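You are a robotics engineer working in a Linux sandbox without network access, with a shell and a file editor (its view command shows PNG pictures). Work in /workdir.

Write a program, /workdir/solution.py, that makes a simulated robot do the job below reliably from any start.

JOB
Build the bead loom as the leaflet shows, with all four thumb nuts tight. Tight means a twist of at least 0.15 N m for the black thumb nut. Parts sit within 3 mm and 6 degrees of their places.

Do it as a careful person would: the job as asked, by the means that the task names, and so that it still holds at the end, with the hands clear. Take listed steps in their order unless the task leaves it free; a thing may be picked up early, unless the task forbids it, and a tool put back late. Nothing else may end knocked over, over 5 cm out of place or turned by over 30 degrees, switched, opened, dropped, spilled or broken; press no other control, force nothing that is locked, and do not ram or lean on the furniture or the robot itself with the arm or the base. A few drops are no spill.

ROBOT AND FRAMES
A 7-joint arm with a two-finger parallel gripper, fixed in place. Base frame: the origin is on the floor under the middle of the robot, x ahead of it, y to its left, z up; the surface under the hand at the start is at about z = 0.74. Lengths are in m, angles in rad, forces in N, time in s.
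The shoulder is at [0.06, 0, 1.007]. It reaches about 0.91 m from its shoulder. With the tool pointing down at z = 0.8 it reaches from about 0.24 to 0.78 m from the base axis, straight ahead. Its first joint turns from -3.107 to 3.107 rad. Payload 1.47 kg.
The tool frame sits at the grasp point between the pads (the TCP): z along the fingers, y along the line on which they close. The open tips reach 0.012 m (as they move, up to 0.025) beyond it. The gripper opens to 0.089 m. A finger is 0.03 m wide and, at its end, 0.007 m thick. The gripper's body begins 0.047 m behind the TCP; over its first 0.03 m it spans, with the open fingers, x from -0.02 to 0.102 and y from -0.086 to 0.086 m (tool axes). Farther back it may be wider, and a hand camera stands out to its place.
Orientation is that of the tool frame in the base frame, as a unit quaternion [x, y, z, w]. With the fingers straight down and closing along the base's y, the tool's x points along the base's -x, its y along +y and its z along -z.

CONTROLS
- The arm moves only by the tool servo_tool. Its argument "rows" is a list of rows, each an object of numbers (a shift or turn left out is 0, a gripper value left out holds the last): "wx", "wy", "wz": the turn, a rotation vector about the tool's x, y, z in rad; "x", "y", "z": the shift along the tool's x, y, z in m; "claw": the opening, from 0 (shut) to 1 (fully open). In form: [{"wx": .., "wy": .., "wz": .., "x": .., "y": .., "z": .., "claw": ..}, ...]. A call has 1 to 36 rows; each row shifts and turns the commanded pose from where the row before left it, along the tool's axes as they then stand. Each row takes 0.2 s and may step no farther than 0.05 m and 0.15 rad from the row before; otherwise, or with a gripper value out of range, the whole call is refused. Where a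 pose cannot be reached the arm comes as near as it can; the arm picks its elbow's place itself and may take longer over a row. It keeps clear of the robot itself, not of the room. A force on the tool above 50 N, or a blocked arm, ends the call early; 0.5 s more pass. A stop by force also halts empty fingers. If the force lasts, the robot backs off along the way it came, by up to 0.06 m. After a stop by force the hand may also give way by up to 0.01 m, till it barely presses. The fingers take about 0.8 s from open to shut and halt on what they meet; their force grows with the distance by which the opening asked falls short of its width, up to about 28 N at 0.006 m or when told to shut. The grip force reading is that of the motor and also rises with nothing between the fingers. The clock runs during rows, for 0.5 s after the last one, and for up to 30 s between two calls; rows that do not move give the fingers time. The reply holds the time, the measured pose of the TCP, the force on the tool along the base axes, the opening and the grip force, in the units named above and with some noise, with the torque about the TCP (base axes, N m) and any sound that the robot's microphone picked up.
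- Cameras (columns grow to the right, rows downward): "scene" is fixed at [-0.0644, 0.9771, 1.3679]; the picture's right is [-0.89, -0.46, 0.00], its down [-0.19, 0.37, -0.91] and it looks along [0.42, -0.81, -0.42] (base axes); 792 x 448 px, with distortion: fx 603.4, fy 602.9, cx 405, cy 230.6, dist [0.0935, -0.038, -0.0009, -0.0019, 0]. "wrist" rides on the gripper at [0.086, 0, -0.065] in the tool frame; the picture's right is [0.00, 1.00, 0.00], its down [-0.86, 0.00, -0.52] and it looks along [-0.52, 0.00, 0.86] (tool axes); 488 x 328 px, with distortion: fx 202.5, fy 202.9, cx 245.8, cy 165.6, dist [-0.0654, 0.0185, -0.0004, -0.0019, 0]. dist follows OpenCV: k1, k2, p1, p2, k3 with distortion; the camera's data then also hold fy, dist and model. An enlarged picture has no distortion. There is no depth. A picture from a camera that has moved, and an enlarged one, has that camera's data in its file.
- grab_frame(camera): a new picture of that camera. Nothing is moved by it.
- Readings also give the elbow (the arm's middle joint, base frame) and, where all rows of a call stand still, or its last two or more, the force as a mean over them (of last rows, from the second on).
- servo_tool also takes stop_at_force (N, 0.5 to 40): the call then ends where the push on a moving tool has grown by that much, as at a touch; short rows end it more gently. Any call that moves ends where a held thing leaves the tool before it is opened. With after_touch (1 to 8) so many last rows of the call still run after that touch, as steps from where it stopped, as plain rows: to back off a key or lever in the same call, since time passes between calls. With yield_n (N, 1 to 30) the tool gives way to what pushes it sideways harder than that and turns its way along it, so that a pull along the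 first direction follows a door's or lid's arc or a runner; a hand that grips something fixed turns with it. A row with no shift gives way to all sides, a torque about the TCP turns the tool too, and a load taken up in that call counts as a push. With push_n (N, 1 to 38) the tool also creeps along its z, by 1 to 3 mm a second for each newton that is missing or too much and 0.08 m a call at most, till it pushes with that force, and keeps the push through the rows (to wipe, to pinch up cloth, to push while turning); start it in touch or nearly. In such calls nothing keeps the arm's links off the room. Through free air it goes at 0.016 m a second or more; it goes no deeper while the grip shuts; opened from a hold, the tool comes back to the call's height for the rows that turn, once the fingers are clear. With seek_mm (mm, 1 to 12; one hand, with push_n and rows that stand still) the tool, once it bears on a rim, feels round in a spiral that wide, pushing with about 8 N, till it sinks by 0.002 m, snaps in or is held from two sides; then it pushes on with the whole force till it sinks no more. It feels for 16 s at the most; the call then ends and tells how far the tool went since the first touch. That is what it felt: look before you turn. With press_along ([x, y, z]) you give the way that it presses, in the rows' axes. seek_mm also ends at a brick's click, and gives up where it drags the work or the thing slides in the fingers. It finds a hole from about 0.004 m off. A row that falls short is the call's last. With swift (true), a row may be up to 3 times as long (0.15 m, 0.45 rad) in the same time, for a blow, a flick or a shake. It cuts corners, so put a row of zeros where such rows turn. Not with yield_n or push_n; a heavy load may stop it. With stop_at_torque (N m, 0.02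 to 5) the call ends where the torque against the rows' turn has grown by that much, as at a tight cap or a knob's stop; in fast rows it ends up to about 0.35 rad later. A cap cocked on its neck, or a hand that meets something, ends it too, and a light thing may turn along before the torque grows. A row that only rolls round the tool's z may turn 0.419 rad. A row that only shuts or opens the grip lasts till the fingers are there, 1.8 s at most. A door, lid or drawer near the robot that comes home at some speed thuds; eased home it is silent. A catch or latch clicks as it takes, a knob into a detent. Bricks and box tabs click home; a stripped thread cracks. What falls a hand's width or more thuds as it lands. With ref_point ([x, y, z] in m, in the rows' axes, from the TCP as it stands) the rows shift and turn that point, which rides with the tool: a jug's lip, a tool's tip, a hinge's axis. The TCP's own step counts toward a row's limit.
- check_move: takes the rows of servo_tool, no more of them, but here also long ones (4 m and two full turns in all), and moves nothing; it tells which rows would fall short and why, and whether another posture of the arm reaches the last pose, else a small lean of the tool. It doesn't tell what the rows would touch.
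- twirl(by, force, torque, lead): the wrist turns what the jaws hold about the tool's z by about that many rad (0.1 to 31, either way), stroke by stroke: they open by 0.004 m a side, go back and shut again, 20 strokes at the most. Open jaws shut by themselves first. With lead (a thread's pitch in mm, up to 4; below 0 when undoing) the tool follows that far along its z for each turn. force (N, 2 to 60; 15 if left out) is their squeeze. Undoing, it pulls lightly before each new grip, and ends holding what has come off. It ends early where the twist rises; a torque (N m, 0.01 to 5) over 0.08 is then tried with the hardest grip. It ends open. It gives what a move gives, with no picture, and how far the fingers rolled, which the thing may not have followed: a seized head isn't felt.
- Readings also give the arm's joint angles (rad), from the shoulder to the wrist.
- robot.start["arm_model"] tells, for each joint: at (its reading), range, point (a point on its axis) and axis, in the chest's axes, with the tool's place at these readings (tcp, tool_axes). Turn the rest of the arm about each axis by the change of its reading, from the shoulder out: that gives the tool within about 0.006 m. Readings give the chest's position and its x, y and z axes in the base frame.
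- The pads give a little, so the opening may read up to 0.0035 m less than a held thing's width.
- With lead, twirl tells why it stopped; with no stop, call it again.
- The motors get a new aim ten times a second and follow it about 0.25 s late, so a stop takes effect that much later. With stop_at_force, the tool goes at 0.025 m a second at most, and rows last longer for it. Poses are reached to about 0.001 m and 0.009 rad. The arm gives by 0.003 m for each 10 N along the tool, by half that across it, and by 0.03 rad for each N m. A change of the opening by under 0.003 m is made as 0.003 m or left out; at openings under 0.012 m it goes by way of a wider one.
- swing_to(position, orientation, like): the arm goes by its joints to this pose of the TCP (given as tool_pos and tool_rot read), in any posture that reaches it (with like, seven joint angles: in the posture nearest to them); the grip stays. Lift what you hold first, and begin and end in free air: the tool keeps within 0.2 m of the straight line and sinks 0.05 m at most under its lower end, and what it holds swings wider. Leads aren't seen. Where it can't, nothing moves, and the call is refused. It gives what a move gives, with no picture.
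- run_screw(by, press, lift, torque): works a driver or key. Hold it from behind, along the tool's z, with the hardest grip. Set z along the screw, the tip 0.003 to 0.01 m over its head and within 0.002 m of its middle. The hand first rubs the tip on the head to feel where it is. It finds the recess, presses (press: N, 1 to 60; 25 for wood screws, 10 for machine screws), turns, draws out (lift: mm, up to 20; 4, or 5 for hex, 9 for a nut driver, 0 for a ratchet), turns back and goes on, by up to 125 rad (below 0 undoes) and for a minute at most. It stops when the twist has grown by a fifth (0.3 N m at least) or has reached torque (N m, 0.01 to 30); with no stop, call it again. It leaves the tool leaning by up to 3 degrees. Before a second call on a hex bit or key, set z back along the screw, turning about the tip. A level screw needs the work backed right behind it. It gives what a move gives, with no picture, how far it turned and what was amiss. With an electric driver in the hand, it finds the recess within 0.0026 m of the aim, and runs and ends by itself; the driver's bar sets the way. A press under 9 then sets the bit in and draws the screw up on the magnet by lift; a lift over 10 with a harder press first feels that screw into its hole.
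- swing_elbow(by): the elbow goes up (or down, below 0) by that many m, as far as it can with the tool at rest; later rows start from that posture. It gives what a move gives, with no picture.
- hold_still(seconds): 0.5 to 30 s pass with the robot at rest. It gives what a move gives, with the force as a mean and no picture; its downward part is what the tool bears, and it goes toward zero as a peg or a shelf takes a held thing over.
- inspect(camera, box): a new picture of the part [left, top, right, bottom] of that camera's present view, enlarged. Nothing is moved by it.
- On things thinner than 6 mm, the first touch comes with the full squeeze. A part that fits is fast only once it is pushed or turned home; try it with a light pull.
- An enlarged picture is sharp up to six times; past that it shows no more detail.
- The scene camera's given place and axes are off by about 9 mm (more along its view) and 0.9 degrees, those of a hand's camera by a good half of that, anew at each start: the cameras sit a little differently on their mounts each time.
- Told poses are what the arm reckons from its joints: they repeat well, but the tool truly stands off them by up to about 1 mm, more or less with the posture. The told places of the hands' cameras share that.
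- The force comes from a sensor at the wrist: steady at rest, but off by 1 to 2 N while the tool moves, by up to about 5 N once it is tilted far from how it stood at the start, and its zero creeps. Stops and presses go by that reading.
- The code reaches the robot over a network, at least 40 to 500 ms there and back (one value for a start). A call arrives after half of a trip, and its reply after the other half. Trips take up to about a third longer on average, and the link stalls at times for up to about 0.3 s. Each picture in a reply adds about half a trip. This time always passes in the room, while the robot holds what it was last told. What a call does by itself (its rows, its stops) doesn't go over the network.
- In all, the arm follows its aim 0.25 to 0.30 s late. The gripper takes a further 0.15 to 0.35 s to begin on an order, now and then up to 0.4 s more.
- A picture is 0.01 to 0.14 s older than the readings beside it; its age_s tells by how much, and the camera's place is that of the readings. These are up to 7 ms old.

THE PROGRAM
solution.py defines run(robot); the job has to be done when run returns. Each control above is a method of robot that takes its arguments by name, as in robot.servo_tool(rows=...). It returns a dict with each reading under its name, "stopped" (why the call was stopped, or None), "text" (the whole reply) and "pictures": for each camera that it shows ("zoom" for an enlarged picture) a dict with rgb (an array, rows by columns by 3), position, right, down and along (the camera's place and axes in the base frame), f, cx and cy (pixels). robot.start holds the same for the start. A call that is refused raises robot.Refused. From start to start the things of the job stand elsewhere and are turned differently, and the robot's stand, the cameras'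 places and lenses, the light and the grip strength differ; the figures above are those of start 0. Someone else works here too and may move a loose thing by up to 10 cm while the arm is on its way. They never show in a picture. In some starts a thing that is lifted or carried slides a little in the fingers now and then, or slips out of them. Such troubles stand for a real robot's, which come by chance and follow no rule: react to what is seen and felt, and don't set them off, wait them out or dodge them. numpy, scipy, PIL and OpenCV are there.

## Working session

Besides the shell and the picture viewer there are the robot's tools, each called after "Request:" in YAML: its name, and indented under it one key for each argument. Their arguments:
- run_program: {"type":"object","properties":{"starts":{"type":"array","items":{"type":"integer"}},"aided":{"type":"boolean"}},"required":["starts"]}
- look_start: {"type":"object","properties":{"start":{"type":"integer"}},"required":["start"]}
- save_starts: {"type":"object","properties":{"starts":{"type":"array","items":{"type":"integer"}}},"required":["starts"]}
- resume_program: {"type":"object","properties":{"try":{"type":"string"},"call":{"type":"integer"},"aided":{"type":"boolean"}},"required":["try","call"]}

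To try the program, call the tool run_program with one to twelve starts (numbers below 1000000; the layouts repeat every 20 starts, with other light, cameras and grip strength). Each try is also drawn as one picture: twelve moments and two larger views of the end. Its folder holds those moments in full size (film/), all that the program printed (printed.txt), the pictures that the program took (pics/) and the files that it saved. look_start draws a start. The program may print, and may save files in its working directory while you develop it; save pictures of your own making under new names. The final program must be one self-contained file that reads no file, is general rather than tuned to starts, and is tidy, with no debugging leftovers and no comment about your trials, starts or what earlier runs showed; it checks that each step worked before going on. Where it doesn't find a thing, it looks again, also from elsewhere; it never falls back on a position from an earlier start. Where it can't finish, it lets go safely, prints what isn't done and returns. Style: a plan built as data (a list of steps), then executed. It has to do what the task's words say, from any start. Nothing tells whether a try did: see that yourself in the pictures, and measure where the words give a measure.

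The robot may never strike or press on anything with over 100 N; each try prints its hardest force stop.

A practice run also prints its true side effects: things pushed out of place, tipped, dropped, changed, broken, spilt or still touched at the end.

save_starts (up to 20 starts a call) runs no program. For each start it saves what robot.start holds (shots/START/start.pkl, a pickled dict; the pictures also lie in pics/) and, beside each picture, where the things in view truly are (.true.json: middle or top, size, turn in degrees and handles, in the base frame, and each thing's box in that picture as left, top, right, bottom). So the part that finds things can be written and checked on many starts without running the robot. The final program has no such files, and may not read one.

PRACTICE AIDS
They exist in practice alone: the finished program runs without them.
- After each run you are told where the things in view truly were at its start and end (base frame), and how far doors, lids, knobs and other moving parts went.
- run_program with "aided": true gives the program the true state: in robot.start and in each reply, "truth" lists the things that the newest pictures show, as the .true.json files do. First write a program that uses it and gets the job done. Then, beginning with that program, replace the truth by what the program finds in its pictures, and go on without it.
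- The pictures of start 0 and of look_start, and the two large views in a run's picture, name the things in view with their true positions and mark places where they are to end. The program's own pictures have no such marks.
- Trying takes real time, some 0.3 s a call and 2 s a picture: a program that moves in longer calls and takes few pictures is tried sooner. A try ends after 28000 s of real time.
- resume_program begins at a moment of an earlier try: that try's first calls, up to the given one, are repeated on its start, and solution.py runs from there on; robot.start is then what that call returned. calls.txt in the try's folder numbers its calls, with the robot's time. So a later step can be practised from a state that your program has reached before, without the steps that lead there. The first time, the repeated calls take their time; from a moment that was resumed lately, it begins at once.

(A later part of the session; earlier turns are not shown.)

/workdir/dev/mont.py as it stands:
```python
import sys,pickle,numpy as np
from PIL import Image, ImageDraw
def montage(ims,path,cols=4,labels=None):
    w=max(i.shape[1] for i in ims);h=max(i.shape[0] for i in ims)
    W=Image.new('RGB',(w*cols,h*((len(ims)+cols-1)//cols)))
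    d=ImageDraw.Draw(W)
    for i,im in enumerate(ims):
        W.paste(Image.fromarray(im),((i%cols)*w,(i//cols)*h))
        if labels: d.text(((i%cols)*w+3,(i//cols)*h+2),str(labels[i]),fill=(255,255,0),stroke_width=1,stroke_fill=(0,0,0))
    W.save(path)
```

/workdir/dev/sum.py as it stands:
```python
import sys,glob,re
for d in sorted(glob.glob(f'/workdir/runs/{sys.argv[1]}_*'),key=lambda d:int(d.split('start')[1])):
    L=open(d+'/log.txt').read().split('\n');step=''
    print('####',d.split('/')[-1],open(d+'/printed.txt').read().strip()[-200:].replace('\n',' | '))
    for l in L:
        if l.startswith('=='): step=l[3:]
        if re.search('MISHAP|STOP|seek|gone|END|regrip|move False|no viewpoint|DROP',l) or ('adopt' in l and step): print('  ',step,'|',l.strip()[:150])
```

```bash
cd /workdir; cat src/b_vision.py src/e_scene.py; cat dev/hooks.py build.sh
```

```text
# ---------------------------------------------------------------- pictures

class View:
    """An undistorted picture, the camera's pose, and the things that stand between it and the room."""

    def __init__(self, picture, mount=np.eye(4), screens=()):
        axes = np.array([picture["right"], picture["down"], picture["along"]]).T
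        self.told = pose(picture["position"], Rotation.from_matrix(axes).as_matrix())
        self.camera = self.told @ mount
        self.focal, self.middle = picture["f"], np.array([picture["cx"], picture["cy"]])
        self.rgb, self.screens = picture["rgb"], screens
        self.size = np.array(self.rgb.shape[1::-1])
        self.image = cv2.GaussianBlur(np.sqrt(self.rgb.astype(np.float32) + 20), (0, 0), 0.8)
        self.tints = {}

    @property
    def eye(self):
        return self.camera[:3, 3]

    @cached_property
    def hue(self):
        """Red and blue over green, as logarithms."""
        logs = 2 * np.log(self.image)
        return logs[..., [0, 2]] - logs[..., 1:2]

    def tint(self, kind):
        """How well each pixel's hue suits this kind of thing (0 to 1)."""
        if kind not in self.tints:
            self.tints[kind] = np.exp(-0.5 * ((self.hue[:, :, None] - kind.hues) ** 2).sum(-1).min(-1) / 0.25 ** 2)
        return self.tints[kind]

    @cached_property
    def edginess(self):
        """For each of eight directions, how clear an edge lies across it near each pixel (0 to 1)."""
        smooth = cv2.GaussianBlur(self.image, (0, 0), 0.7)
        dy, dx = np.gradient(smooth, axis=(0, 1)) / np.linalg.norm(smooth, axis=2, keepdims=True)
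        a, b = (cv2.GaussianBlur(square.sum(2), (0, 0), 1.2) for square in (dx * dx - dy * dy, 2 * dx * dy))
        power = np.hypot(a, b) + 1e-9
        maps = [np.maximum(a * np.cos(turn) + b * np.sin(turn), 0) / power for turn in np.arange(8) * np.pi / 4]
        return np.array([cv2.dilate(m ** 2 * power / (power + 0.015 ** 2), np.ones((3, 3))) for m in maps])

    def project(self, points):
        x, y, depth = self.camera[:3, :3].T @ np.reshape(points - self.eye, (-1, 3)).T
        scale = self.focal / np.maximum(depth, 1e-3)
        return np.c_[x * scale + self.middle[0], y * scale + self.middle[1]].reshape(*np.shape(points)[:-1], 2)

    def pixels(self, points):
        """The rows and columns of these points, kept within the picture."""
        pixels = self.project(points) + 0.5
        return tuple(np.clip(pixels[..., i], 0, self.size[i] - 1).astype(int) for i in (1, 0))

    def frames(self, pixels):
        return np.all((pixels > 3) & (pixels < self.size - 4), axis=-1)

    def shows(self, points, others=()):
        """Which points are in the picture and behind neither the hand nor the other things."""
        shown = self.frames(self.project(points))
        for thing, margin in [(s, 2 * MM) for s in self.screens] + [(o, -MM) for o in others]:
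            back = inv(thing.pose)
            shown[shown] = ~thing.shape.hides(apply(back, points[shown]), apply(back, self.eye), margin)
        return shown

    def outline(self, shape, T):
        """Points on the shape's visible edges, and the edges' normals in the picture."""
        points, tangents = shape.outline(apply(inv(T), self.eye))
        points = apply(T, points)
        along = unit(self.project(points + 1e-4 * tangents @ T[:3, :3].T) - self.project(points))
        return points, np.c_[-along[:, 1], along[:, 0]]

    def match(self, shape, T, reach, others):
        """Seeks the edges within reach pixels of where the pose T puts them. Offsets are nan where there is none."""
        points, normals = self.outline(shape, T)
        shown = self.shows(points, others)
        points, normals = points[shown], normals[shown]
        if not len(points):
            return points, normals, np.zeros(0)
        steps, along = np.arange(-reach - 2, reach + 3), np.c_[normals[:, 1], -normals[:, 0]]
        across = self.project(points)[:, None] + steps[:, None] * normals[:, None]
        profile = sum(cv2.remap(self.image, (across + side * along[:, None]).astype(np.float32), None,
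                                cv2.INTER_LINEAR, borderMode=cv2.BORDER_REPLICATE) for side in (-1.5, 0, 1.5))
        slope = (np.linalg.norm(profile[:, 2:] - profile[:, :-2], axis=2)
                 / np.linalg.norm(profile, axis=2).mean(1, keepdims=True))
        before, here, after = slope[:, :-2], slope[:, 1:-1], slope[:, 2:]
        merit = (here >= before) * (here > after) * here * np.exp(-0.5 * (steps[2:-2] / (0.6 * reach)) ** 2)
        best = np.arange(len(points)), merit.argmax(1)
        offsets = steps[2:-2][best[1]] + (0.5 * (before - after) / np.minimum(before - 2 * here + after, -1e-9))[best]
        return points, normals, np.where((merit[best] > 0) & (here[best] > 0.025), offsets, np.nan)

    def gradients(self, points, normals):
        """How many pixels each point moves along its normal for each metre that it moves in the room."""
        local = (points - self.eye) @ self.camera[:3, :3]
        inward = -(normals * local[:, :2]).sum(1) / local[:, 2]
        return np.c_[normals, inward] * (self.focal / local[:, 2:]) @ self.camera[:3, :3].T


def fit(shape, T, views, spread, others=(), reaches=(10, 6, 4, 3, 2), pivot=None, calibrate=False):
    """Draws the pose T onto the edges in the views; returns it and the share of its edges that were found.

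    spread: how far T may be off along and about the axes of the pivot (by default upright, at the shape's middle).
    With calibrate, the camera's place on its mount is fitted too, and the views are corrected.
    """
    spread = np.r_[spread, [8 * MM] * 3 + [0.015] * 3 if calibrate else [1e-9] * 6]
    pivot = pose(apply(T, shape.middle)) if pivot is None else pivot
    axes, moved, share = pivot[:3, :3], np.zeros(12), 0.0
    for reach in reaches:
        rows, offsets = [np.zeros((0, 12))], [np.zeros(0)]
        for view in views:
            points, normals, found = view.match(shape, T, reach, others)
            pull, camera = view.gradients(points, normals), view.camera[:3, :3]
            rows.append(np.hstack([pull @ axes, np.cross(points - pivot[:3, 3], pull) @ axes,
                                   -pull @ camera, -np.cross(points - view.eye, pull) @ camera]))
            offsets.append(found)
        rows, offsets = np.vstack(rows), np.concatenate(offsets)
        found = ~np.isnan(offsets)
        if found.sum() < 12:
            return T, 0.0
        leeway = np.maximum(1.0, 0.4 * MM * np.linalg.norm(rows[found, :3], axis=1))
        rows, offsets, step = rows[found] * spread, offsets[found], np.zeros(12)
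        for scale in np.array([4, 2, 1.4, 1, 1]) * max(0.6, reach / 4):
            weighted = rows.T * min(1, 40 / len(rows)) ** 0.5 / (1 + ((offsets - rows @ step) / scale) ** 2)
            step = np.linalg.solve(weighted @ rows + np.eye(12), weighted @ offsets - moved)
        share = np.sum(abs(offsets - rows @ step) < leeway) / len(found)
        moved += step
        step *= spread
        T = pivot @ pose(step[:3], step[3:6]) @ inv(pivot) @ T
        if calibrate:
            for view in views:
                view.camera = view.camera @ pose(step[6:9], step[9:])
    return T, share


def best_fit(shape, guesses, views, spread, others=(), pivot=None, enough=0.8):
    """The best of the fits from these guesses; the search ends at one that is good enough."""
    best = guesses[0], 0.0
    for guess in guesses:
        best = max(best, fit(shape, guess, views, spread, others, pivot=pivot), key=lambda found: found[1])
        if best[1] > enough:
            break
    return best


def likeness(kind, T, views, shifts=np.zeros((1, 3)), others=()):
    """How well the views show this kind of thing at T, moved by each of the shifts (0 to 1)."""
    edges, hues = [], []
    for view in views:
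        points, normals = view.outline(kind.shape, T)
        shown = np.flatnonzero(view.shows(points, others))
        if len(shown) < min(0.4 * len(points), 0.25 / kind.shape.spacing):
            continue
        shown = shown[::len(shown) // 70 + 1]
        direction = np.round(np.arctan2(normals[shown, 1], normals[shown, 0]) * 8 / np.pi).astype(int) % 8
        edges.append(view.edginess[direction[:, None], *view.pixels(points[shown, None] + shifts)])
        hues.append(view.tint(kind)[view.pixels(apply(T, kind.shape.core[::2])[:, None] + shifts)])
    if not edges:
        return np.zeros(len(shifts))
    return np.vstack(edges).mean(0) * (0.2 + 0.8 * np.vstack(hues).mean(0))


def scan(kind, stances, spot, views, step):
    """The likeness and the pose of the best of the stances within six steps of the spot."""
    shifts, best = grid(6 * step, step), (0.0, shifted(stances[0], spot))
    for stance in stances:
        scores = likeness(kind, shifted(stance, spot), views, shifts)
        if scores.max() > best[0]:
            best = scores.max(), shifted(stance, spot + shifts[scores.argmax()])
    return best


# ---------------------------------------------------------------- what stands where

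ON_TABLE = (0.01, 0.01, 0.8 * MM, 0.003, 0.003, 0.1)
AS_SEEN = (5 * MM, 5 * MM, 0.5 * MM, 0.003, 0.003, 0.2)
LEANING = (5 * MM, 5 * MM, 4 * MM, 0.15, 0.15, 0.2)
CERTAIN = 0.3


def best_scan(kind, stances, spots, views, step):
    return max((scan(kind, stances, spot, views, step) for spot in spots), key=lambda found: found[0])


def turned(T, angles):
    """T moved to the origin and turned about the vertical by each angle."""
    return [flat(0, 0, 0, angle) @ pose(turn=T[:3, :3]) for angle in angles]


def nearest_views(views, point, count):
    seeing = [view for view in views if view.shows(np.array([point, point + 0.015 * Z])).all()]
    return sorted(seeing, key=lambda view: norm(view.eye - point) / view.focal)[:count]


def misfit(part, seat):
    """How far a part is from the nearest of its equal poses at the seat: aside, above and turned."""
    nearest = min((seat @ turn for turn in part.kind.turns), key=lambda T: norm(part.pose[:3, :3] - T[:3, :3]))
    shift = part.middle - apply(nearest, part.shape.middle)
    spins = len(part.shape.rods) > 0
    angle = norm(turn_between(part.pose[:3, 2], nearest[:3, 2]) if spins else rotvec(inv(nearest) @ part.pose))
    return norm(shift[:2]), shift[2], angle


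class Scene:
    """The bed, the fixtures and the parts, as last seen."""

    def __init__(self):
        self.bed = self.leaflet = None
        self.trays, self.parts = [], []
        self.mount = np.eye(4)

    def things(self, *apart_from):
        return [thing for thing in (self.bed, self.leaflet, *self.trays, *self.parts) if thing not in apart_from]

    def around(self, point, *apart_from):
        return [t for t in self.things(*apart_from) if norm((t.middle - point)[:2]) < t.shape.radius + 0.1]

    def loose(self, kind=None):
        return [part for part in self.parts if kind in (part.kind, None) and part.step is None]

    def fitted(self):
        return [part for part in self.parts if part.step]

    def open_steps(self):
        return [step for step in PLAN if all(part.step is not step for part in self.parts)]

    def lacking(self):
        """The kinds of which not every part is accounted for."""
        return [kind for kind in KINDS
                if sum(part.kind is kind for part in self.parts) < sum(step.kind is kind for step in PLAN)]

    def seat(self, step):
        return self.bed.pose @ step.seat

    def set_bed(self, T):
        for part in self.fitted():
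            part.pose = T @ inv(self.bed.pose) @ part.pose
        self.bed.pose = T

    def on_floor(self, point):
        """The place under this point on the table, a tray or the bed."""
        for thing, height in [(self.bed, BED_TOP)] + [(tray, FELT) for tray in self.trays]:
            if np.all(abs(apply(inv(thing.pose), point)[:2]) < thing.shape.blocks[0, :2, 1]):
                return np.r_[point[:2], thing.pose[2, 3] + height]
        return np.r_[point[:2], self.bed.pose[2, 3]]

    def rests_level(self, part):
        """Whether the part rests squarely on a floor or in its berth."""
        rest = pose(turn=part.kind.rests[part.kind.rest_of(part.pose)][0])
        square = max((part.pose @ turn)[2, :3] @ rest[2, :3] for turn in part.kind.turns) > np.cos(0.03)
        return square and abs(part.skin[:, 2].min() - self.on_floor(part.middle)[2]) < 3.5 * MM

    def strays(self):
        """The loose parts that lie on the bed or reach over it."""
        return [part for part in self.loose()
                if np.any(np.all(abs(apply(inv(self.bed.pose), part.skin)[:, :2]) < BED.shape.blocks[0, :2, 1], axis=1))]

    def frame(self):
        """Midway between the trays, with x away from the robot."""
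        a, b = (tray.pose[:3, 3] for tray in self.trays)
        away = np.cross(Z, b - a)
        away *= np.sign(away @ (a + b))
        return flat(*(a + b) / 2, np.arctan2(away[1], away[0]))

    def area(self, spacing, beyond=0.0):
        """Spots all over the trays and the table between them, and so far beyond."""
        depth, width = 0.18 + beyond, norm((self.trays[0].pose - self.trays[1].pose)[:3, 3]) / 2 + 0.11 + beyond
        return apply(self.frame(), [(x, y, 0) for x in spaced(-0.18, depth, spacing) for y in spaced(-width, width, spacing)])

    def free_spots(self, part):
        """Places to set a part down, on the felt or on the bed, the roomiest first."""
        spots = [spot for spot in map(self.on_floor, self.area(0.02)) if spot[2] > self.bed.pose[2, 3] + MM]
        room = np.full(len(spots), np.inf)
        for thing in self.things(part):
            skin = thing.skin[::3]
            for i, spot in enumerate(spots):
                room[i] = np.linalg.norm(skin[skin[:, 2] > spot[2] + 2 * MM] - spot, axis=1).min(initial=room[i])
        feet = [min(self.on_floor(spot + offset)[2] for offset in grid(0.03, 0.03)) > spot[2] - MM for spot in spots]
        chosen = []
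        for i in np.argsort(-room):
            if feet[i] and room[i] > 0.035 and all(norm(spots[i] - spot) > 0.1 for spot in chosen):
                chosen.append(spots[i])
        return chosen

    # ------------------------------------------------------------ the fixtures

    def sketch(self, view):
        """Finds the bed, the trays and the leaflet roughly in one wide view; tells whether all were clear."""
        spots = [spot + TABLE * Z for spot in grid(1.0, 0.12) if 0.25 < norm(spot) < 0.85 and spot[0] > -0.2]
        score, T = best_scan(BED, BED.stances(0.007), spots, [view], 0.01)
        self.bed, scores = Thing(BED, T), [score - 0.15]
        spots = [spot for spot in spots if 0.15 < norm(spot - T[:3, 3]) < 0.5]
        found = [best_scan(kind, kind.stances(0.014), spots, [view], 0.01) for kind in TRAYS]
        self.trays = [Thing(kind, T) for kind, (_, T) in zip(TRAYS, found)]
        behind = self.frame() @ pose(0.2 * X, np.pi / 6 * Y)
        found.append(best_scan(LEAFLET, turned(behind, np.arange(-7, 8) * 0.04), behind[:3, 3] + grid(0.08, 0.08),
                               [view], 0.007))
        self.leaflet = Thing(LEAFLET, found[-1][1])
        note("sketch", np.array(scores + [score for score, _ in found]))  #dev
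        return min(scores + [score for score, _ in found]) > 0.2

    def refine(self, thing, views, steps):
        """Homes in on a large thing in finer and finer steps; returns the share of its edges that were found."""
        for step in steps:
            angles = np.arange(-4, 5) * 1.5 * step / thing.shape.radius
            _, thing.pose = scan(thing.kind, turned(thing.pose, angles), thing.pose[:3, 3], views, step)
        guesses = [shifted(thing.pose, offset) for offset in grid(4 * MM, 4 * MM)]
        thing.pose, share = best_fit(thing.shape, guesses, views, (0.01, 0.01, 1e-4, 1e-3, 1e-3, 0.03), enough=0.7)
        return share

    def calibrate(self, views):
        """Fits the bed and the hand camera's place on its mount to views from many sides; tells whether it could."""
        best = 0.0, None, None
        for guess in grid(0.02, 0.02):
            for view in views:
                view.camera = view.told @ pose(turn=guess)
            bed = Thing(BED, self.bed.pose)
            self.refine(bed, nearest_views(views, bed.middle, 4), (0.012, 0.003))
            T, share = fit(BED.shape, bed.pose, views, ON_TABLE, reaches=(14, 10, 8, 5, 3, 2, 2), calibrate=True)
            best = max(best, (share, T, inv(views[0].told) @ views[0].camera), key=lambda entry: entry[0])
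            if share > 0.75:
                break
        share, T, self.mount = best
        note("calibrated", share)  #dev
        if share < 0.55:
            return False
        for view in views:
            view.camera = view.told @ self.mount
        holes = Shape(holes=BED.shape.holes / MM, rods=[(0, 0, 0, 1, 1)])
        T = max((T, T @ flat(0, 0, 0, np.pi)), key=lambda T: fit(holes, T, views, [1e-6] * 6, reaches=(3,))[1])
        for thing in (self.leaflet, *self.trays):
            thing.pose = shifted(thing.pose, T[:3, 3] - self.bed.pose[:3, 3])
        self.bed.pose = T
        self.refine(self.leaflet, views, (0.008, 0.003))
        return all(self.place_tray(tray, nearest_views(views, tray.middle, 3)) for tray in self.trays)

    def place_tray(self, tray, views):
        """Fits a tray, with its holder at the end that shows no felt; tells whether it could."""
        def felt(T):
            top = apply(T, [(0.09, y, 0.017) for y in np.linspace(-0.08, 0.08, 17)])
            return np.mean(np.concatenate([view.tint(tray.kind)[view.pixels(top[view.shows(top)])] for view in views] + [[0.5]]))

        _, T = best_scan(tray.kind, tray.kind.stances(4 * MM), tray.pose[:3, 3] + grid(0.048, 0.048), views, 4 * MM)
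        tray.pose = min(T, T @ flat(0, 0, 0, np.pi), key=felt)
        share = self.refine(tray, views, (2 * MM,))
        note("tray", share, felt(T), felt(T @ flat(0, 0, 0, np.pi)))  #dev
        return share > 0.45

    def track_bed(self, view, near, others):
        """Follows the bed, which slides easily, in a close view round a point on it; tells whether it could."""
        pivot = pose(near)
        guesses = [pose(near + shift, yaw * Z) @ inv(pivot) @ self.bed.pose
                   for yaw in (0, -0.04, 0.04) for shift in grid(6 * MM, 6 * MM)]
        T, share = best_fit(BED.shape, guesses, [view], (3 * MM, 3 * MM, 0.4 * MM, 0.002, 0.002, 0.02), others, pivot, 0.72)
        note("   bed %.2f" % share, (apply(T @ inv(self.bed.pose), near) - near) / MM, np.degrees(rotvec(T @ inv(self.bed.pose))))  #dev
        if share > 0.55:
            self.set_bed(T)
        return share > 0.55

    def relocate_bed(self, views):
        """Measures the bed anew, and seeks it if it has been moved; tells whether it was found."""
        T, share = fit(BED.shape, self.bed.pose, views, ON_TABLE, self.parts)
        if share < 0.62:
            stances = turned(self.bed.pose, np.arange(-12, 13) * 0.05)
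            bed = Thing(BED, best_scan(BED, stances, self.bed.pose[:3, 3] + grid(0.084, 0.084), views, 0.007)[1])
            self.refine(bed, views, (0.002,))
            moved = [Thing(part.kind, bed.pose @ inv(self.bed.pose) @ part.pose) for part in self.fitted()]
            T, share = max((T, share), fit(BED.shape, bed.pose, views, ON_TABLE, moved), key=lambda found: found[1])
        note("  relocate %.2f" % share, (T - self.bed.pose)[:3, 3] / MM, np.degrees(rotvec(T @ inv(self.bed.pose))))  #dev
        if share > 0.5:
            self.set_bed(T)
        return share > 0.5

    # ------------------------------------------------------------ the parts

    def examine(self, kind, T, views, spread=AS_SEEN, *apart_from):
        """Fits a part at rest near T; returns how sure that is, and the part."""
        middle = apply(T, kind.shape.middle)
        close, others = nearest_views(views, middle, 4), self.around(middle, *apart_from)
        T, share = fit(kind.shape, T, close, spread, others, (8, 5, 3, 2))
        part = Thing(kind, T)
        if kind is REEL:
            thread = part.skin[abs(kind.shape.skin[:, 2] - kind.shape.middle[2]) < 9 * MM]
            reds = [view.hue[view.pixels(thread[view.shows(thread, [part, *others])])][:, 0] for view in views]
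            part.redness = np.percentile(np.concatenate([*reds, [0.0]]), 85)
        return share * likeness(kind, T, close, others=others)[0], part

    def follow_part(self, part, views):
        """Measures a loose part anew, within about a centimetre of where it was; returns how sure that is."""
        spread = AS_SEEN if self.rests_level(part) else LEANING
        score, seen = self.examine(part.kind, part.pose, views, np.divide(spread, 3), part)
        spins = turned(part.pose, np.arange(-3, 4) * 0.1)
        _, T = scan(part.kind, spins, part.pose[:3, 3], nearest_views(views, part.middle, 2), 1.5 * MM)
        moved = self.examine(part.kind, T, views, spread, part)
        if moved[0] > score + 0.06:
            score, seen = moved
        if score > CERTAIN:
            part.pose = seen.pose
        return score

    def candidates(self, kind, views, spots, any_rest):
        """Parts of this kind that may rest near the spots, or in a place that is made for them, with their scores."""
        stances, guesses = kind.stances(3 * MM, any_rest), []
        for spot in map(self.on_floor, spots if any_rest or kind.berth is None else []):
            close = nearest_views(views, spot, 2)
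            if close:
                guesses.append(scan(kind, stances, spot, close, 3 * MM))
        guesses = sorted(guesses, key=lambda guess: -guess[0])[:20]
        found = [self.examine(kind, T, views) for score, T in guesses if score > CERTAIN]
        if kind.berth is not None:
            berths = [self.examine(kind, tray.pose @ kind.berth, views) for tray in self.trays]
            found += [(1.6 * score, part) for score, part in berths]
        if any_rest:
            places = [T for _, T in guesses] + [shifted(self.seat(step), height * MM * Z) for step in self.open_steps()
                                                if step.kind is kind for height in (0, step.thread, *step.rims)]
            found += [(0.9 * score, part) for score, part in (self.examine(kind, T, views, LEANING) for T in places)]
        note("candidates", kind.name, np.round(sorted([s for s, _ in found])[::-1][:14], 2))  #dev
        return found

    def detect(self, views, spots, any_rest):
        """Drops the loose parts that the views don't bear out, and adds the missing ones that they show."""
        for part in self.loose():
            if len(nearest_views(views, part.middle, 2)) == 2 and self.follow_part(part, views) < CERTAIN:
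                note("gone", part.kind.name, part.middle)  #dev
                self.parts.remove(part)
        found = [entry for kind in self.lacking() for entry in self.candidates(kind, views, spots, any_rest)]
        for score, part in sorted(found, key=lambda entry: -entry[0]):
            inside = apply(part.pose, part.shape.core)
            taken = any(other.shape.gap(apply(inv(other.pose), inside)).min() < 0 for other in self.parts)
            if score > CERTAIN and not taken and part.kind in self.lacking():
                note("  adopt", part.kind.name, score, part.middle * 1000, "up", part.pose[2, :3], "red", part.redness)  #dev
                self.parts.append(part)


# dev hooks
import time as _time
np.set_printoptions(precision=2, suppress=True, linewidth=200)
_LOG = open("log.txt", "w")
_IMS = []
def note(*a):
    print(*[np.round(x, 3) if isinstance(x, (float, np.floating)) else x for x in a], file=_LOG, flush=True)
def _overlay(v, bodies, others=()):
    im = v.rgb.copy()
    for b in bodies:
        P, n = v.outline(b.shape, b.pose); P = P[v.shows(P, [o for o in others if o is not b])]
        im[v.pixels(P)] = (0, 255, 255)
    return im
def show(tag, views, bodies, others=()):
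    for v in views:
        _IMS.append(0)
        cv2.imwrite(f"v{len(_IMS):03d}_{tag}.jpg", _overlay(v, bodies, others)[..., ::-1], [cv2.IMWRITE_JPEG_QUALITY, 92])
#!/bin/bash
# build.sh [dev|final] [extra files]
cd /workdir
SRC="src/a_geometry.py src/b_shapes.py src/b_vision.py src/b_things.py src/c_arm.py src/d_plan.py src/e_scene.py src/f_work.py src/g_job.py"
if [ "$1" = final ]; then cat $SRC | grep -v '#dev$' > solution.py; else shift; cat $SRC dev/hooks.py "$@" > solution.py; fi
python -c "compile(open('/workdir/solution.py').read(),'s','exec')" && wc -l solution.py
```

```bash
cd /workdir; grep -n -A25 "== thumb nut 1" runs/013_start40/log.txt | head -60; echo; grep -n -A14 "== thumb nut 1" runs/013_start42/log.txt | head -40;  echo; grep -n -A22 "== roller 1" runs/013_start44/log.txt | head -40
```

```text
102:== thumb nut 1 293.1
103-  move True cost 1.1 0.1 0.1 width 0.024 0.038 0.032
104-  seen 0.60 [ 0.   -0.38  0.02] polar [-0.    0.   -0.02] joints [ 0.47 -0.19  0.04  2.63  0.01  0.7  -0.02]
105-  grip 23.9 error [-0.03 -0.39 -0.06] [0.4, 0.0, 0.1]
106-  held 0.86 [-0.25 -0.41 -0.37] [-0.03  0.02 -0.  ] slid 0.86 [ 0.01 -0.4  -0.63] [-0.15  0.19 -0.  ]
107-   bed 0.89 [0.06 0.21 0.1 ] [ 0.01 -0.   -0.14]
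108-  held 0.86 [-0.16  0.31  0.12] [-0.02  0.07 -0.  ] slid 0.86 [-0.27  0.34  0.22] [-0.13  0.01 -0.  ]
109-   bed 0.93 [-0.13 -0.02  0.14] [-0.01 -0.   -0.02]
110-  above [ 0.02  0.45 -0.13]
111-  bear 4.0 5.8 [0.2, 0.2, 0.2] True
112-  regrip [ -0.41  -1.56 252.88]
113-  twirl 5.6 the jaws are shut, and hold nothing 337.5 ening: 0.0 | finger_force: 21.0 | joint angles: [-0.492, 1.319, 0.602, 1.356, 1.456, 2.765, 1.962] | elbow: [0.3338, -0.1131, 1.038] | the forearm leant on something, up to 17 N | chest position: [-0.0003, -0.0, 1.007] | chest axes: [[1.0, 0.0, 0.0004], [0.0, 1.0, 0.0], [-0.0004, 0.0, 1.0]] | hardest press of base, trunk or arm so far: 42 N | stops so far: 1 | fingers rolled: 0.0 | strokes: 0 | stopped: the jaws are shut, and hold nothing
114-   bed 0.00 [0. 0. 0.] [0. 0. 0.]
115-  MISHAP the thumb nut is not seated [0.5  0.03 0.8 ] 341.2
116-  STOP stopped in row 4: the arm was blocked (arm near the robot's body); the commanded pose is now the measured one [0.49 0.03 1.11] [-0.5   1.17  0.65  1.35  1.4   2.79  1.8 ] 0.089 [0.0, 1.9, 1.3]
117-  MISHAP stopped in row 4: the arm was blocked (arm near the robot's body); the commanded pose is now the measured one [0.49 0.03 1.11] 344.5
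118-  relocate 0.64 [ 3.38  0.44 -1.04] [-0.04  0.02  0.36]
119-candidates thumb nut [0.26 0.26 0.25 0.24 0.23 0.22 0.21 0.21 0.2  0.2  0.19 0.19 0.17 0.17]
120-  relocate 0.85 [0.98 7.62 0.6 ] [ 0.08 -0.03 -0.05]
121-candidates thumb nut [0.62 0.61 0.61 0.57 0.56 0.55 0.55 0.54 0.54 0.51 0.5  0.49 0.49 0.49]
122-  adopt thumb nut 0.494 [500.3   34.21 810.58] up [ 0.01 -0.    1.  ] red 0.0
123-  move True cost 1.1 0.0 0.1 width 0.024 0.038 0.032
124-  seen 0.64 [-0.6  -0.27 -0.12] polar [-0.01  0.   -0.13] joints [-0.15  0.09  0.23  2.31 -0.05  0.74 -0.08]
125-  grip 24.8 error [-0.11 -0.11  0.17] [0.2, -0.7, 0.2]
126-  bear 4.0 5.9 [0.4, -0.5, 0.4] True
127-  regrip [  0.31   0.63 235.89]

112:== thumb nut 1 299.0
113-  move True cost 1.1 0.1 0.1 width 0.024 0.038 0.032
114-  seen 0.58 [-0.37 -0.48  0.01] polar [-0.   0.  -0.7] joints [ 0.08  0.59  0.01  1.58 -0.01  0.98 -0.69]
115-  grip 24.8 error [-0.15  0.42 -0.1 ] [-0.2, 0.2, -0.2]
116-  held 0.95 [ 0.12 -0.09 -0.3 ] [ 0.03 -0.19  0.  ] slid 0.95 [ 0.28 -0.13 -0.46] [ 0.12 -0.13  0.  ]
117-   bed 0.76 [-0.44  0.13 -0.03] [0.01 0.04 0.06]
118-  held 0.93 [ 0.14  0.44 -0.05] [ 0.07 -0.02  0.  ] slid 0.95 [ 0.22  0.37 -0.13] [ 0.36 -0.    0.  ]
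119-   bed 0.74 [ 0.12 -0.19 -0.14] [0.01 0.02 0.02]
120-  above [ 0.82  0.53 -0.2 ]
121-  bear 4.0 6.1 [0.3, 0.0, 0.5] True
122-  STOP the arm fell short [0.65 0.29 0.89] [ 0.46  1.16  0.02  0.44 -0.03  1.76 -0.01] 0.036 [-0.2, 0.1, -0.4]
123-  MISHAP the arm fell short [0.65 0.29 0.89] 326.4
124-  relocate 0.90 [-0.07  0.71 -0.3 ] [ 0.01  0.02 -0.01]
125-  move True cost 1.1 0.0 0.1 width 0.024 0.038 0.032
126-  seen 0.64 [-0.05 -0.48  0.7 ] polar [-0.01  0.01 -0.02] joints [ 0.46  0.89  0.01  1.07 -0.02  1.2  -0.01]

90:== roller 1 378.5
91-  move True cost 2.3 0.2 0.2 width 0.021 0.035 0.029
92-  STOP the arm fell short [0.35 0.34 0.85] [ 0.03  1.43  1.68  1.79  1.73 -1.65 -3.06] 0.034 [0.2, 0.5, -0.5]
93-  MISHAP the arm fell short [0.35 0.34 0.85] 380.9
94-  STOP the arm fell short [0.35 0.34 0.85] [ 0.03  1.42  1.68  1.79  1.73 -1.65 -3.06] 0.089 [-0.2, 0.2, -0.5]
95-  MISHAP the arm fell short [0.35 0.34 0.85] 383.9
96-  STOP the arm fell short [0.35 0.34 0.85] [ 0.05  1.41  1.68  1.78  1.74 -1.66 -3.06] 0.089 [-0.2, 0.4, -0.4]
97-  MISHAP the arm fell short [0.35 0.34 0.85] 385.8
98-  STOP the arm fell short [0.35 0.34 0.85] [ 0.05  1.41  1.68  1.79  1.74 -1.66 -3.06] 0.089 [0.0, 0.4, -0.1]
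99-  MISHAP the arm fell short [0.35 0.34 0.85] 388.6
100-  STOP the arm fell short [0.35 0.34 0.86] [ 0.05  1.41  1.68  1.79  1.75 -1.66 -3.05] 0.089 [-0.3, 0.1, -0.4]
101-  MISHAP the arm fell short [0.35 0.34 0.86] 391.4
102-  STOP the arm fell short [0.35 0.34 0.86] [ 0.05  1.4   1.68  1.79  1.74 -1.67 -3.06] 0.089 [0.0, 0.3, -0.4]
103-  MISHAP the arm fell short [0.35 0.34 0.86] 393.4
104-  STOP the arm fell short [0.35 0.34 0.86] [ 0.05  1.38  1.68  1.8   1.76 -1.65 -3.06] 0.089 [-0.1, 0.3, -0.2]
105-  MISHAP the arm fell short [0.35 0.34 0.86] 395.4
106-  STOP the arm fell short [0.34 0.34 0.86] [ 0.05  1.37  1.68  1.8   1.76 -1.66 -3.05] 0.089 [0.0, 0.1, -0.2]
107-  MISHAP the arm fell short [0.34 0.34 0.86] 397.4
108-  STOP the arm fell short [0.34 0.34 0.86] [ 0.07  1.37  1.68  1.79  1.77 -1.66 -3.06] 0.089 [-0.1, 0.6, -0.1]
109-  MISHAP the arm fell short [0.34 0.34 0.86] 399.3
110-END 400.3 ['roller 1', 'roller 2', 'thumb nut 1', 'thumb nut 2', 'thumb nut 3', 'thumb nut 4', 'comb 1', 'comb 2', 'pin 1', 'pin 2', 'red reel', 'white reel']
```

```bash
cd /workdir; sed -n 20,92p runs/013_start44/log.txt | cut -c1-220; tail -30 runs/013_start44/calls.txt | cut -c1-200; python - <<'E'
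import pickle
s=pickle.load(open('shots/0/start.pkl','rb'))
for k,v in s['arm_model'].items(): print(k,v)
E
```

```text
  adopt comb 0.589 [647.4  199.84 774.94] up [ 0. -0.  1.] red 0.0
  adopt thumb nut 0.587 [ 24.14 559.48 752.01] up [-0. -0.  1.] red 0.0
  adopt thumb nut 0.574 [634.94  26.72 752.08] up [-0. -0.  1.] red 0.0
  adopt thumb nut 0.573 [558.19  28.43 751.98] up [0. 0. 1.] red 0.0
  adopt comb 0.56 [182.2  667.78 775.13] up [ 0. -0.  1.] red 0.0
  adopt pin 0.487 [711.03 144.57 773.49] up [0. 0. 1.] red 0.0
== post 1 55.7
  relocate 0.82 [0.09 0.06 0.05] [ 0.04 -0.01 -0.01]
candidates post [0.63 0.63 0.62 0.6  0.57 0.56 0.56 0.56 0.36 0.32 0.31 0.31 0.3  0.3 ]
  adopt post 0.319 [460.03 119.12 760.33] up [0.04 0.01 1.  ] red 0.0
  move True cost 1.3 0.0 1.1 width 0.034 0.048 0.042
  seen 0.64 [-0.53 -0.66 -0.07] polar [0.  0.  0.3] joints [ 1.38  0.73  0.03  1.38 -0.02  1.03  0.31]
  grip 34.0 error [0.23 0.53 0.3 ] [-0.2, -0.1, -0.1]
  held 0.94 [-1.13  0.01  0.46] [ 0.21 -0.03 -0.14] slid 0.93 [-1.22  0.02  0.69] [ 0.22  0.17 -0.45]
   bed 0.75 [0.06 0.17 0.06] [-0.06 -0.04  0.05]
  held 0.96 [-0.4   0.24  0.16] [-0.04  0.4  -0.04] slid 0.98 [-0.48  0.26  0.39] [-0.1   0.69 -0.19]
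   bed 0.74 [-0.04  0.25 -0.09] [-0.04 -0.   -0.05]
  above [ 0.02 -0.48  0.99]
  bear 4.0 -0.5 [0.2, 0.3, 0.3] True
   bed 0.76 [-0.28 -0.3   0.23] [-0.04 -0.06  0.02]
  seated 0.86 free 0.83 [ 0.86 -1.43  0.76]
== post 2 190.6
  move True cost 0.6 0.1 1.3 width 0.034 0.048 0.042
  seen 0.71 [-0.49 -0.73 -0.06] polar [0.   0.   0.74] joints [ 1.53  0.52  0.01  1.69 -0.01  0.93  0.74]
  grip 34.0 error [-0.2  -0.21  0.35] [-0.2, 0.3, -0.1]
  held 0.99 [-1.77  0.21  0.13] [-0.04  0.58  0.1 ] slid 0.99 [-2.11  0.05  0.64] [0.1  0.98 0.28]
   bed 0.86 [-0.14  0.34 -0.1 ] [-0.02  0.01 -0.02]
  held 1.00 [0.12 0.07 0.09] [0.04 0.16 0.12] slid 1.00 [ 0.03 -0.15  0.23] [0.3  0.28 0.38]
   bed 0.93 [ 0.06 -0.06  0.01] [-0.02  0.   -0.04]
  above [-0.45  0.62 -0.46]
  bear 4.0 23.8 [0.0, 0.1, -0.4] True
  bear 8.0 -0.5 [-0.1, -0.3, 0.6] True
   bed 0.95 [-1.41 -0.1  -0.12] [-0.01 -0.04  0.37]
  seated 0.87 free 0.87 [ 1.32 -1.33  0.97]
== post 3 227.1
  move True cost 0.6 0.2 0.1 width 0.018 0.032 0.026
  seen 0.18 [0. 0. 0.] polar [0.03 0.03 1.  ] joints [ 0.57  0.04 -0.3   2.37  0.06  0.77  0.94]
  MISHAP the post is not where it was [0.46 0.12 0.76] 240.5
  relocate 0.83 [-0.09 -0.46 -0.52] [0.08 0.09 0.07]
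candidates post [0.59 0.59 0.55 0.54 0.5  0.46 0.36 0.31 0.26 0.23 0.23 0.21 0.2  0.19]
  adopt post 0.503 [452.56 117.49 761.48] up [-0.  0. -1.] red 0.0
  move False cost 0.6 5.7 3.7 width 0.018 0.032 0.026
  seen 0.65 [-0.01  0.   -0.02] polar [ 0.67 -0.56 -0.87] joints [-0.07 -0.05  0.01  2.67  1.47  0.8  -2.44]
  grip 18.0 error [ 0.77  0.01 -0.26] [0.1, 1.8, -0.2]
  held 0.96 [0.19 0.26 0.37] [ 0.01 -0.39 -0.02] slid 0.96 [-0.24  0.26  0.69] [ 0.05  1.75 -0.03]
  set down [-0.31  0.22  0.49]
  move True cost 0.6 5.7 3.8 width 0.018 0.032 0.026
  seen 0.55 [ 1.05  1.03 -0.04] polar [-0.07 -0.87  0.08] joints [ 0.92  0.13  0.07  2.99  0.21 -0.85 -0.02]
  grip 18.0 error [-0.03 -0.15  0.2 ] [0.6, 1.5, -1.0]
  held 1.00 [0.78 0.91 0.49] [-0.01  0.66  0.03] slid 1.00 [0.67 0.89 0.64] [0.03 0.76 0.11]
   bed 0.84 [-0.05 -0.24 -0.16] [-0.01  0.01 -0.02]
  held 1.00 [-0.53  0.03 -0.43] [ 0.06  0.02 -0.05] slid 1.00 [-0.42 -0.01 -0.55] [ 0.16  0.04 -0.11]
   bed 0.86 [-0.01  0.05  0.28] [-0.02 -0.04  0.01]
  above [0.02 0.39 0.53]
  bear 4.0 0.5 [-0.9, -0.9, 0.0] True
   bed 0.83 [-0.16  0.11  0.01] [0.   0.01 0.01]
  seated 0.74 free 0.74 [ 0.93 -0.7   0.76]
== post 4 345.2
  move True cost 0.4 0.0 0.1 width 0.018 0.032 0.026
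  seen 0.77 [ 0.6  -1.21 -0.15] polar [ 0.   -0.   -0.13] joints [-0.27  0.86  0.83  1.39  2.49 -1.17 -2.82]
  grip 18.0 error [-0.3  -0.6   0.73] [0.2, 0.3, -0.4]
  held 0.96 [-1.03  0.63  0.31] [0.01 0.22 0.02] slid 1.00 [-1.88  0.59  1.98] [0.05 1.4  0.2 ]
   bed 0.79 [-0.04  0.01 -0.13] [ 0.   0.  -0.1]
  held 1.00 [-0.25  0.22  0.43] [ 0.03  0.22 -0.03] slid 1.00 [-1.35  0.21  2.65] [-0.06  1.85 -0.01]
   bed 0.87 [ 0.    0.02 -0.19] [0.   0.01 0.01]
  above [-0.28 -0.14  0.07]
  bear 4.0 17.0 [0.0, 0.2, -0.3] True
  bear 8.0 -0.8 [-0.5, -0.4, 0.6] True
   bed 0.86 [-0.09 -0.19  0.08] [0.   0.03 0.  ]
  seated 0.81 free 0.83 [ 0.52 -1.39  0.47]
== roller 1 378.5
  move True cost 2.3 0.2 0.2 width 0.021 0.035 0.029
  STOP the arm fell short [0.35 0.34 0.85] [ 0.03  1.43  1.68  1.79  1.73 -1.65 -3.06] 0.034 [0.2, 0.5, -0.5]
135 359.1 s servo_tool
136 362.5 s servo_tool
137 362.7 s inspect
138 364.2 s servo_tool
139 364.5 s inspect
140 365.8 s servo_tool
141 367.0 s servo_tool
142 371.1 s servo_tool
143 375.1 s servo_tool
144 376.5 s servo_tool
145 378.5 s servo_tool
146 378.7 s inspect
147 380.9 s servo_tool
148 382.3 s servo_tool
149 383.9 s servo_tool
150 384.8 s servo_tool
151 385.8 s servo_tool
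152 386.8 s servo_tool
153 388.6 s servo_tool
154 390.4 s servo_tool
155 391.4 s servo_tool
156 392.4 s servo_tool
157 393.4 s servo_tool
158 394.4 s servo_tool
159 395.4 s servo_tool
160 396.4 s servo_tool
161 397.4 s servo_tool
162 398.3 s servo_tool
163 399.3 s servo_tool
164 400.3 s servo_tool
at [-1.84708, -0.74176, 1.06919, 2.03715, 0.63443, 1.52978, 2.1944]
range [[-3.05433, 3.05433], [-2.02458, 2.05949], [-3.05433, 3.05433], [-0.05236, 3.15905], [-3.05433, 3.05433], [-1.65806, 3.10669], [-3.05433, 3.05433]]
point [[0.06, 0.0, 0.0], [0.06, 0.0, 0.0], [0.114, 0.1904, 0.216], [0.1532, 0.16, 0.2331], [0.3921, -0.0929, 0.2813], [0.3921, -0.0929, 0.2813], [0.4365, -0.1545, 0.1842]]
axis [[0.0, 0.0, 1.0], [0.9621, -0.2729, 0.0], [0.1843, 0.65, 0.7372], [0.639, 0.4907, -0.5924], [0.5842, -0.8106, -0.0414], [0.8113, 0.5847, -0.0003], [-0.0005, 0.0002, -1.0]]
slides [False, False, False, False, False, False, False]
tcp [0.4364, -0.1545, 0.0344]
tool_axes [[-1.0, -0.0009, 0.0005], [-0.0009, 1.0, 0.0002], [-0.0005, 0.0002, -1.0]]
```

```bash
cd /workdir; python dev/sum.py 013 | grep -v "fell short" | sed -n '30,200p' | cut -c1-220
```

```text
   post 4 196.3 | seek -0.6 stopped in row 4: it sank and bears again, or is held from two sides; the commanded pose is now the measured one 229.3
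   roller 1 233.7 | seek 2.1 stopped in row 4: it sank and bears again, or is held from two sides; the commanded pose is now the measured one 263.2
   thumb nut 1 299.0 | END 520.3 ['thumb nut 1', 'thumb nut 2', 'thumb nut 3', 'thumb nut 4', 'comb 1', 'comb 2', 'pin 1', 'pin 2', 'red reel', 'white reel']
   post 3 138.6 | seek -1.2 None 180.8
   post 4 185.2 | seek -0.6 stopped in row 4: it sank and bears again, or is held from two sides; the commanded pose is now the measured one 219.0
   roller 1 223.5 | seek -1.1 stopped in row 4: it sank and bears again, or is held from two sides; the commanded pose is now the measured one 254.1
   roller 2 258.4 | seek -2.7 None 302.6
   thumb nut 1 306.8 | END 527.4 ['thumb nut 1', 'thumb nut 2', 'thumb nut 3', 'thumb nut 4', 'comb 1', 'comb 2', 'pin 1', 'pin 2', 'red reel', 'white reel']
   post 1 55.7 | adopt post 0.319 [460.03 119.12 760.33] up [0.04 0.01 1.  ] red 0.0
   post 3 227.1 | MISHAP the post is not where it was [0.46 0.12 0.76] 240.5
   post 3 227.1 | adopt post 0.503 [452.56 117.49 761.48] up [-0.  0. -1.] red 0.0
   post 3 227.1 | move False cost 0.6 5.7 3.7 width 0.018 0.032 0.026
   roller 1 378.5 | END 400.3 ['roller 1', 'roller 2', 'thumb nut 1', 'thumb nut 2', 'thumb nut 3', 'thumb nut 4', 'comb 1', 'comb 2', 'pin 1', 'pin 2', 'red reel', 'whit
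   post 1 48.5 | seek -0.7 stopped in row 4: it sank and bears again, or is held from two sides; the commanded pose is now the measured one 105.3
   post 2 109.7 | seek -0.6 None 153.6
   thumb nut 1 273.7 | seek 5.1 stopped in row 4: it sank and bears again, or is held from two sides; the commanded pose is now the measured one 305.3
   thumb nut 1 273.7 | END 537.9 ['thumb nut 1', 'thumb nut 2', 'thumb nut 3', 'thumb nut 4', 'comb 1', 'comb 2', 'pin 1', 'pin 2', 'red reel', 'white reel']
   post 1 50.0 | seek -0.5 stopped in row 4: it sank and bears again, or is held from two sides; the commanded pose is now the measured one 116.4
   post 4 205.0 | STOP stopped in row 7: the held thing left the tool; the commanded pose is now the measured one [0.12 0.55 0.85] [ 1.63  0.41 -0.19  1.84  0.1   0.9  
   post 4 205.0 | MISHAP the post is not in the fingers [0.12 0.55 0.84] 217.3
   post 4 205.0 | adopt post 0.638 [118.5  550.68 767.12] up [ 0. -0.  1.] red 0.0
   thumb nut 1 359.2 | END 640.5 ['thumb nut 1', 'thumb nut 2', 'thumb nut 3', 'thumb nut 4', 'comb 1', 'comb 2', 'pin 1', 'pin 2', 'red reel', 'white reel']
   roller 2 269.3 | MISHAP the roller is not seated [0.37 0.13 0.78] 315.6
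   roller 2 269.3 | adopt roller 0.453 [365.79 132.56 784.04] up [-1.   -0.    0.01] red 0.0
   thumb nut 1 351.3 | END 602.7 ['thumb nut 1', 'thumb nut 2', 'thumb nut 3', 'thumb nut 4', 'comb 1', 'comb 2', 'pin 1', 'pin 2', 'red reel', 'white reel']
   post 2 124.5 | seek -0.8 stopped in row 4: it sank and bears again, or is held from two sides; the commanded pose is now the measured one 168.9
   post 3 174.6 | seek -1.4 None 220.5
   post 4 226.1 | STOP stopped in row 23: the held thing left the tool; the commanded pose is now the measured one [0.45 0.2  0.86] [ 0.75  0.04 -0.29  2.32  0.03  0.76
   post 4 226.1 | MISHAP the post is not in the fingers [0.45 0.2  0.85] 247.2
   post 4 226.1 | adopt post 0.556 [456.81 275.41 774.41] up [-1.  0. -0.] red 0.0
   post 4 226.1 | seek 34.1 None 337.0
   post 4 226.1 | seek 33.4 None 357.7
   post 4 226.1 | seek 33.8 None 391.0
   post 4 226.1 | seek 34.3 None 424.4
   post 4 226.1 | MISHAP the post does not go into its place None 426.2
   post 4 226.1 | adopt post 0.487 [507.81 229.32 779.8 ] up [ 0. -0. -1.] red 0.0
   post 4 226.1 | move False cost 0.7 2.3 7.9 width 0.018 0.032 0.026
   post 4 226.1 | move False cost 1.0 2.2 7.9 width 0.018 0.032 0.026
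   post 4 226.1 | MISHAP the post is not where it was [0.18 0.55 0.77] 542.8
   post 4 226.1 | adopt post 0.738 [177.96 528.6  766.81] up [ 0. -0.  1.] red 0.0
   roller 1 619.3 | seek 9.3 stopped in row 4: it sank and bears again, or is held from two sides; the commanded pose is now the measured one 657.4
   roller 1 619.3 | seek -4.5 None 673.8
   roller 2 679.0 | seek -2.8 stopped in row 4: it sank and bears again, or is held from two sides; the commanded pose is now the measured one 729.1
   thumb nut 1 734.2 | END 1006.5 ['thumb nut 1', 'thumb nut 2', 'thumb nut 3', 'thumb nut 4', 'comb 1', 'comb 2', 'pin 1', 'pin 2', 'red reel', 'white reel']
   post 4 169.8 | seek 0.0 stopped in row 4: it sank and bears again, or is held from two sides; the commanded pose is now the measured one 214.2
   thumb nut 1 277.5 | END 508.5 ['thumb nut 1', 'thumb nut 2', 'thumb nut 3', 'thumb nut 4', 'comb 1', 'comb 2', 'pin 1', 'pin 2', 'red reel', 'white reel']
   post 1 52.6 | seek -0.1 stopped in row 4: it sank and bears again, or is held from two sides; the commanded pose is now the measured one 110.3
   post 2 115.1 | seek -0.8 stopped in row 4: it sank and bears again, or is held from two sides; the commanded pose is now the measured one 148.5
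   post 3 153.1 | seek -2.1 None 198.2
   post 4 202.8 | seek -1.3 stopped in row 4: it sank and bears again, or is held from two sides; the commanded pose is now the measured one 237.5
   thumb nut 1 308.0 | END 545.3 ['thumb nut 1', 'thumb nut 2', 'thumb nut 3', 'thumb nut 4', 'comb 1', 'comb 2', 'pin 1', 'pin 2', 'red reel', 'white reel']
   post 3 138.3 | seek -1.3 stopped in row 4: it sank and bears again, or is held from two sides; the commanded pose is now the measured one 177.3
   thumb nut 1 273.8 | regrip [ -0.05  -1.09 249.98]
   thumb nut 1 273.8 | MISHAP the thumb nut is not seated [0.46 0.04 0.8 ] 319.1
   thumb nut 1 273.8 | adopt thumb nut 0.525 [461.04  37.77 809.78] up [0.01 0.01 1.  ] red 0.0
   thumb nut 1 273.8 | regrip [ -1.15  -2.61 277.54]
   thumb nut 1 273.8 | MISHAP the thumb nut is not seated [0.46 0.04 0.8 ] 362.0
   thumb nut 1 273.8 | adopt thumb nut 0.52 [461.26  38.59 809.65] up [0.   0.01 1.  ] red 0.0
   thumb nut 1 273.8 | regrip [ -5.57  -4.2  310.01]
   thumb nut 1 273.8 | MISHAP the thumb nut is not seated [0.46 0.04 0.8 ] 404.9
   thumb nut 1 273.8 | STOP stopped in row 10: the arm was blocked (arm near the robot's body); the commanded pose is now the measured one [0.43 0.05 1.06] [ 2.92 -1.83 -0.9
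   thumb nut 1 273.8 | MISHAP stopped in row 10: the arm was blocked (arm near the robot's body); the commanded pose is now the measured one [0.43 0.05 1.06] 409.4
   thumb nut 1 273.8 | END 418.4 ['thumb nut 1', 'thumb nut 2', 'thumb nut 3', 'thumb nut 4', 'comb 1', 'comb 2', 'pin 1', 'pin 2', 'red reel', 'white reel']
```

```bash
cd /workdir; sed -n 1,20p runs/013_start44/log.txt | cut -c1-220; ls runs/013_start44 | tr '\n' ' '; cat dev/mj.py; cat dev/sum.py
```

```text
sketch [0.57 0.39 0.43 0.72]
calibrated 0.824
tray 0.776 0.025 0.513
tray 0.759 0.041 0.622
candidates post [0.65 0.65 0.61 0.6  0.36 0.3  0.27 0.24 0.23 0.23 0.19 0.18 0.18 0.17]
candidates roller [0.74 0.74 0.65 0.65 0.17 0.15 0.15 0.15 0.14 0.14 0.13 0.13 0.12 0.11]
candidates thumb nut [0.6  0.6  0.59 0.58 0.57 0.57 0.57 0.14 0.12 0.11 0.09 0.08 0.07 0.05]
candidates comb [0.59 0.56]
candidates pin [0.85 0.49]
candidates reel [0.73 0.69 0.69 0.65 0.31 0.31 0.28 0.28 0.27 0.22 0.22 0.2  0.17 0.17]
  adopt pin 0.848 [247.78 605.9  773.47] up [0. 0. 1.] red 0.0
  adopt roller 0.745 [128.21 625.4  754.81] up [-1. -0. -0.] red 0.0
  adopt reel 0.728 [497.25  57.26 759.26] up [0. 0. 1.] red 0.211
  adopt reel 0.693 [173.92 513.15 759.04] up [0. 0. 1.] red 0.522
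  adopt roller 0.653 [591.62 157.7  754.91] up [-1. -0.  0.] red 0.0
  adopt post 0.652 [ 78.19 588.26 766.69] up [ 0. -0.  1.] red 0.0
  adopt post 0.61 [547.99  94.21 766.9 ] up [ 0. -0.  1.] red 0.0
  adopt thumb nut 0.598 [ 97.86 494.61 751.97] up [0. 0. 1.] red 0.0
  adopt post 0.597 [166.86 641.83 766.65] up [-0. -0.  1.] red 0.0
  adopt comb 0.589 [647.4  199.84 774.94] up [ 0. -0.  1.] red 0.0
calls.txt film film.png log.txt pics printed.txt solution.py v001_survey.jpg v002_survey.jpg v003_survey.jpg v004_survey.jpg v005_survey.jpg v006_survey.jpg v007_survey.jpg v008_survey.jpg v009_survey.jpg v010_survey.jpg v011_survey.jpg v012_tour.jpg v013_tour.jpg v014_tour.jpg v015_tour.jpg v016_tour.jpg v017_tour.jpg v018_tour.jpg v019_tour.jpg v020_tour.jpg v021_tour.jpg v022_tour.jpg v023_pick.jpg v024_sight.jpg v025_sight.jpg v026_seated.jpg v027_pick.jpg v028_sight.jpg v029_sight.jpg v030_seated.jpg v031_pick.jpg v032_search.jpg v033_search.jpg v034_search.jpg v035_pick.jpg v036_pick.jpg v037_sight.jpg v038_sight.jpg v039_seated.jpg v040_pick.jpg v041_sight.jpg v042_sight.jpg v043_seated.jpg import sys,glob,cv2
sys.path.insert(0,'/workdir/dev')
from mont import montage
d=sys.argv[1];sel=[]
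for a in sys.argv[2:]:
    if '-' in a: x,y=map(int,a.split('-'));sel+=range(x,y+1)
    else: sel.append(int(a))
F=[glob.glob(f'{d}/v{i:03d}_*.jpg') for i in sel];F=[f[0] for f in F if f]
montage([cv2.imread(f)[...,::-1].copy() for f in F],'/workdir/pics/c.png',3,labels=[f.split('/')[-1][:-4] for f in F])
import sys,glob,re
for d in sorted(glob.glob(f'/workdir/runs/{sys.argv[1]}_*'),key=lambda d:int(d.split('start')[1])):
    L=open(d+'/log.txt').read().split('\n');step=''
    print('####',d.split('/')[-1],open(d+'/printed.txt').read().strip()[-200:].replace('\n',' | '))
    for l in L:
        if l.startswith('=='): step=l[3:]
        if re.search('MISHAP|STOP|seek|gone|END|regrip|move False|no viewpoint|DROP',l) or ('adopt' in l and step): print('  ',step,'|',l.strip()[:150])
```

```bash
cd /workdir; python dev/mj.py runs/013_start44 7 8 9 10 11 31 32 33 34
```

```text
(no output)
```

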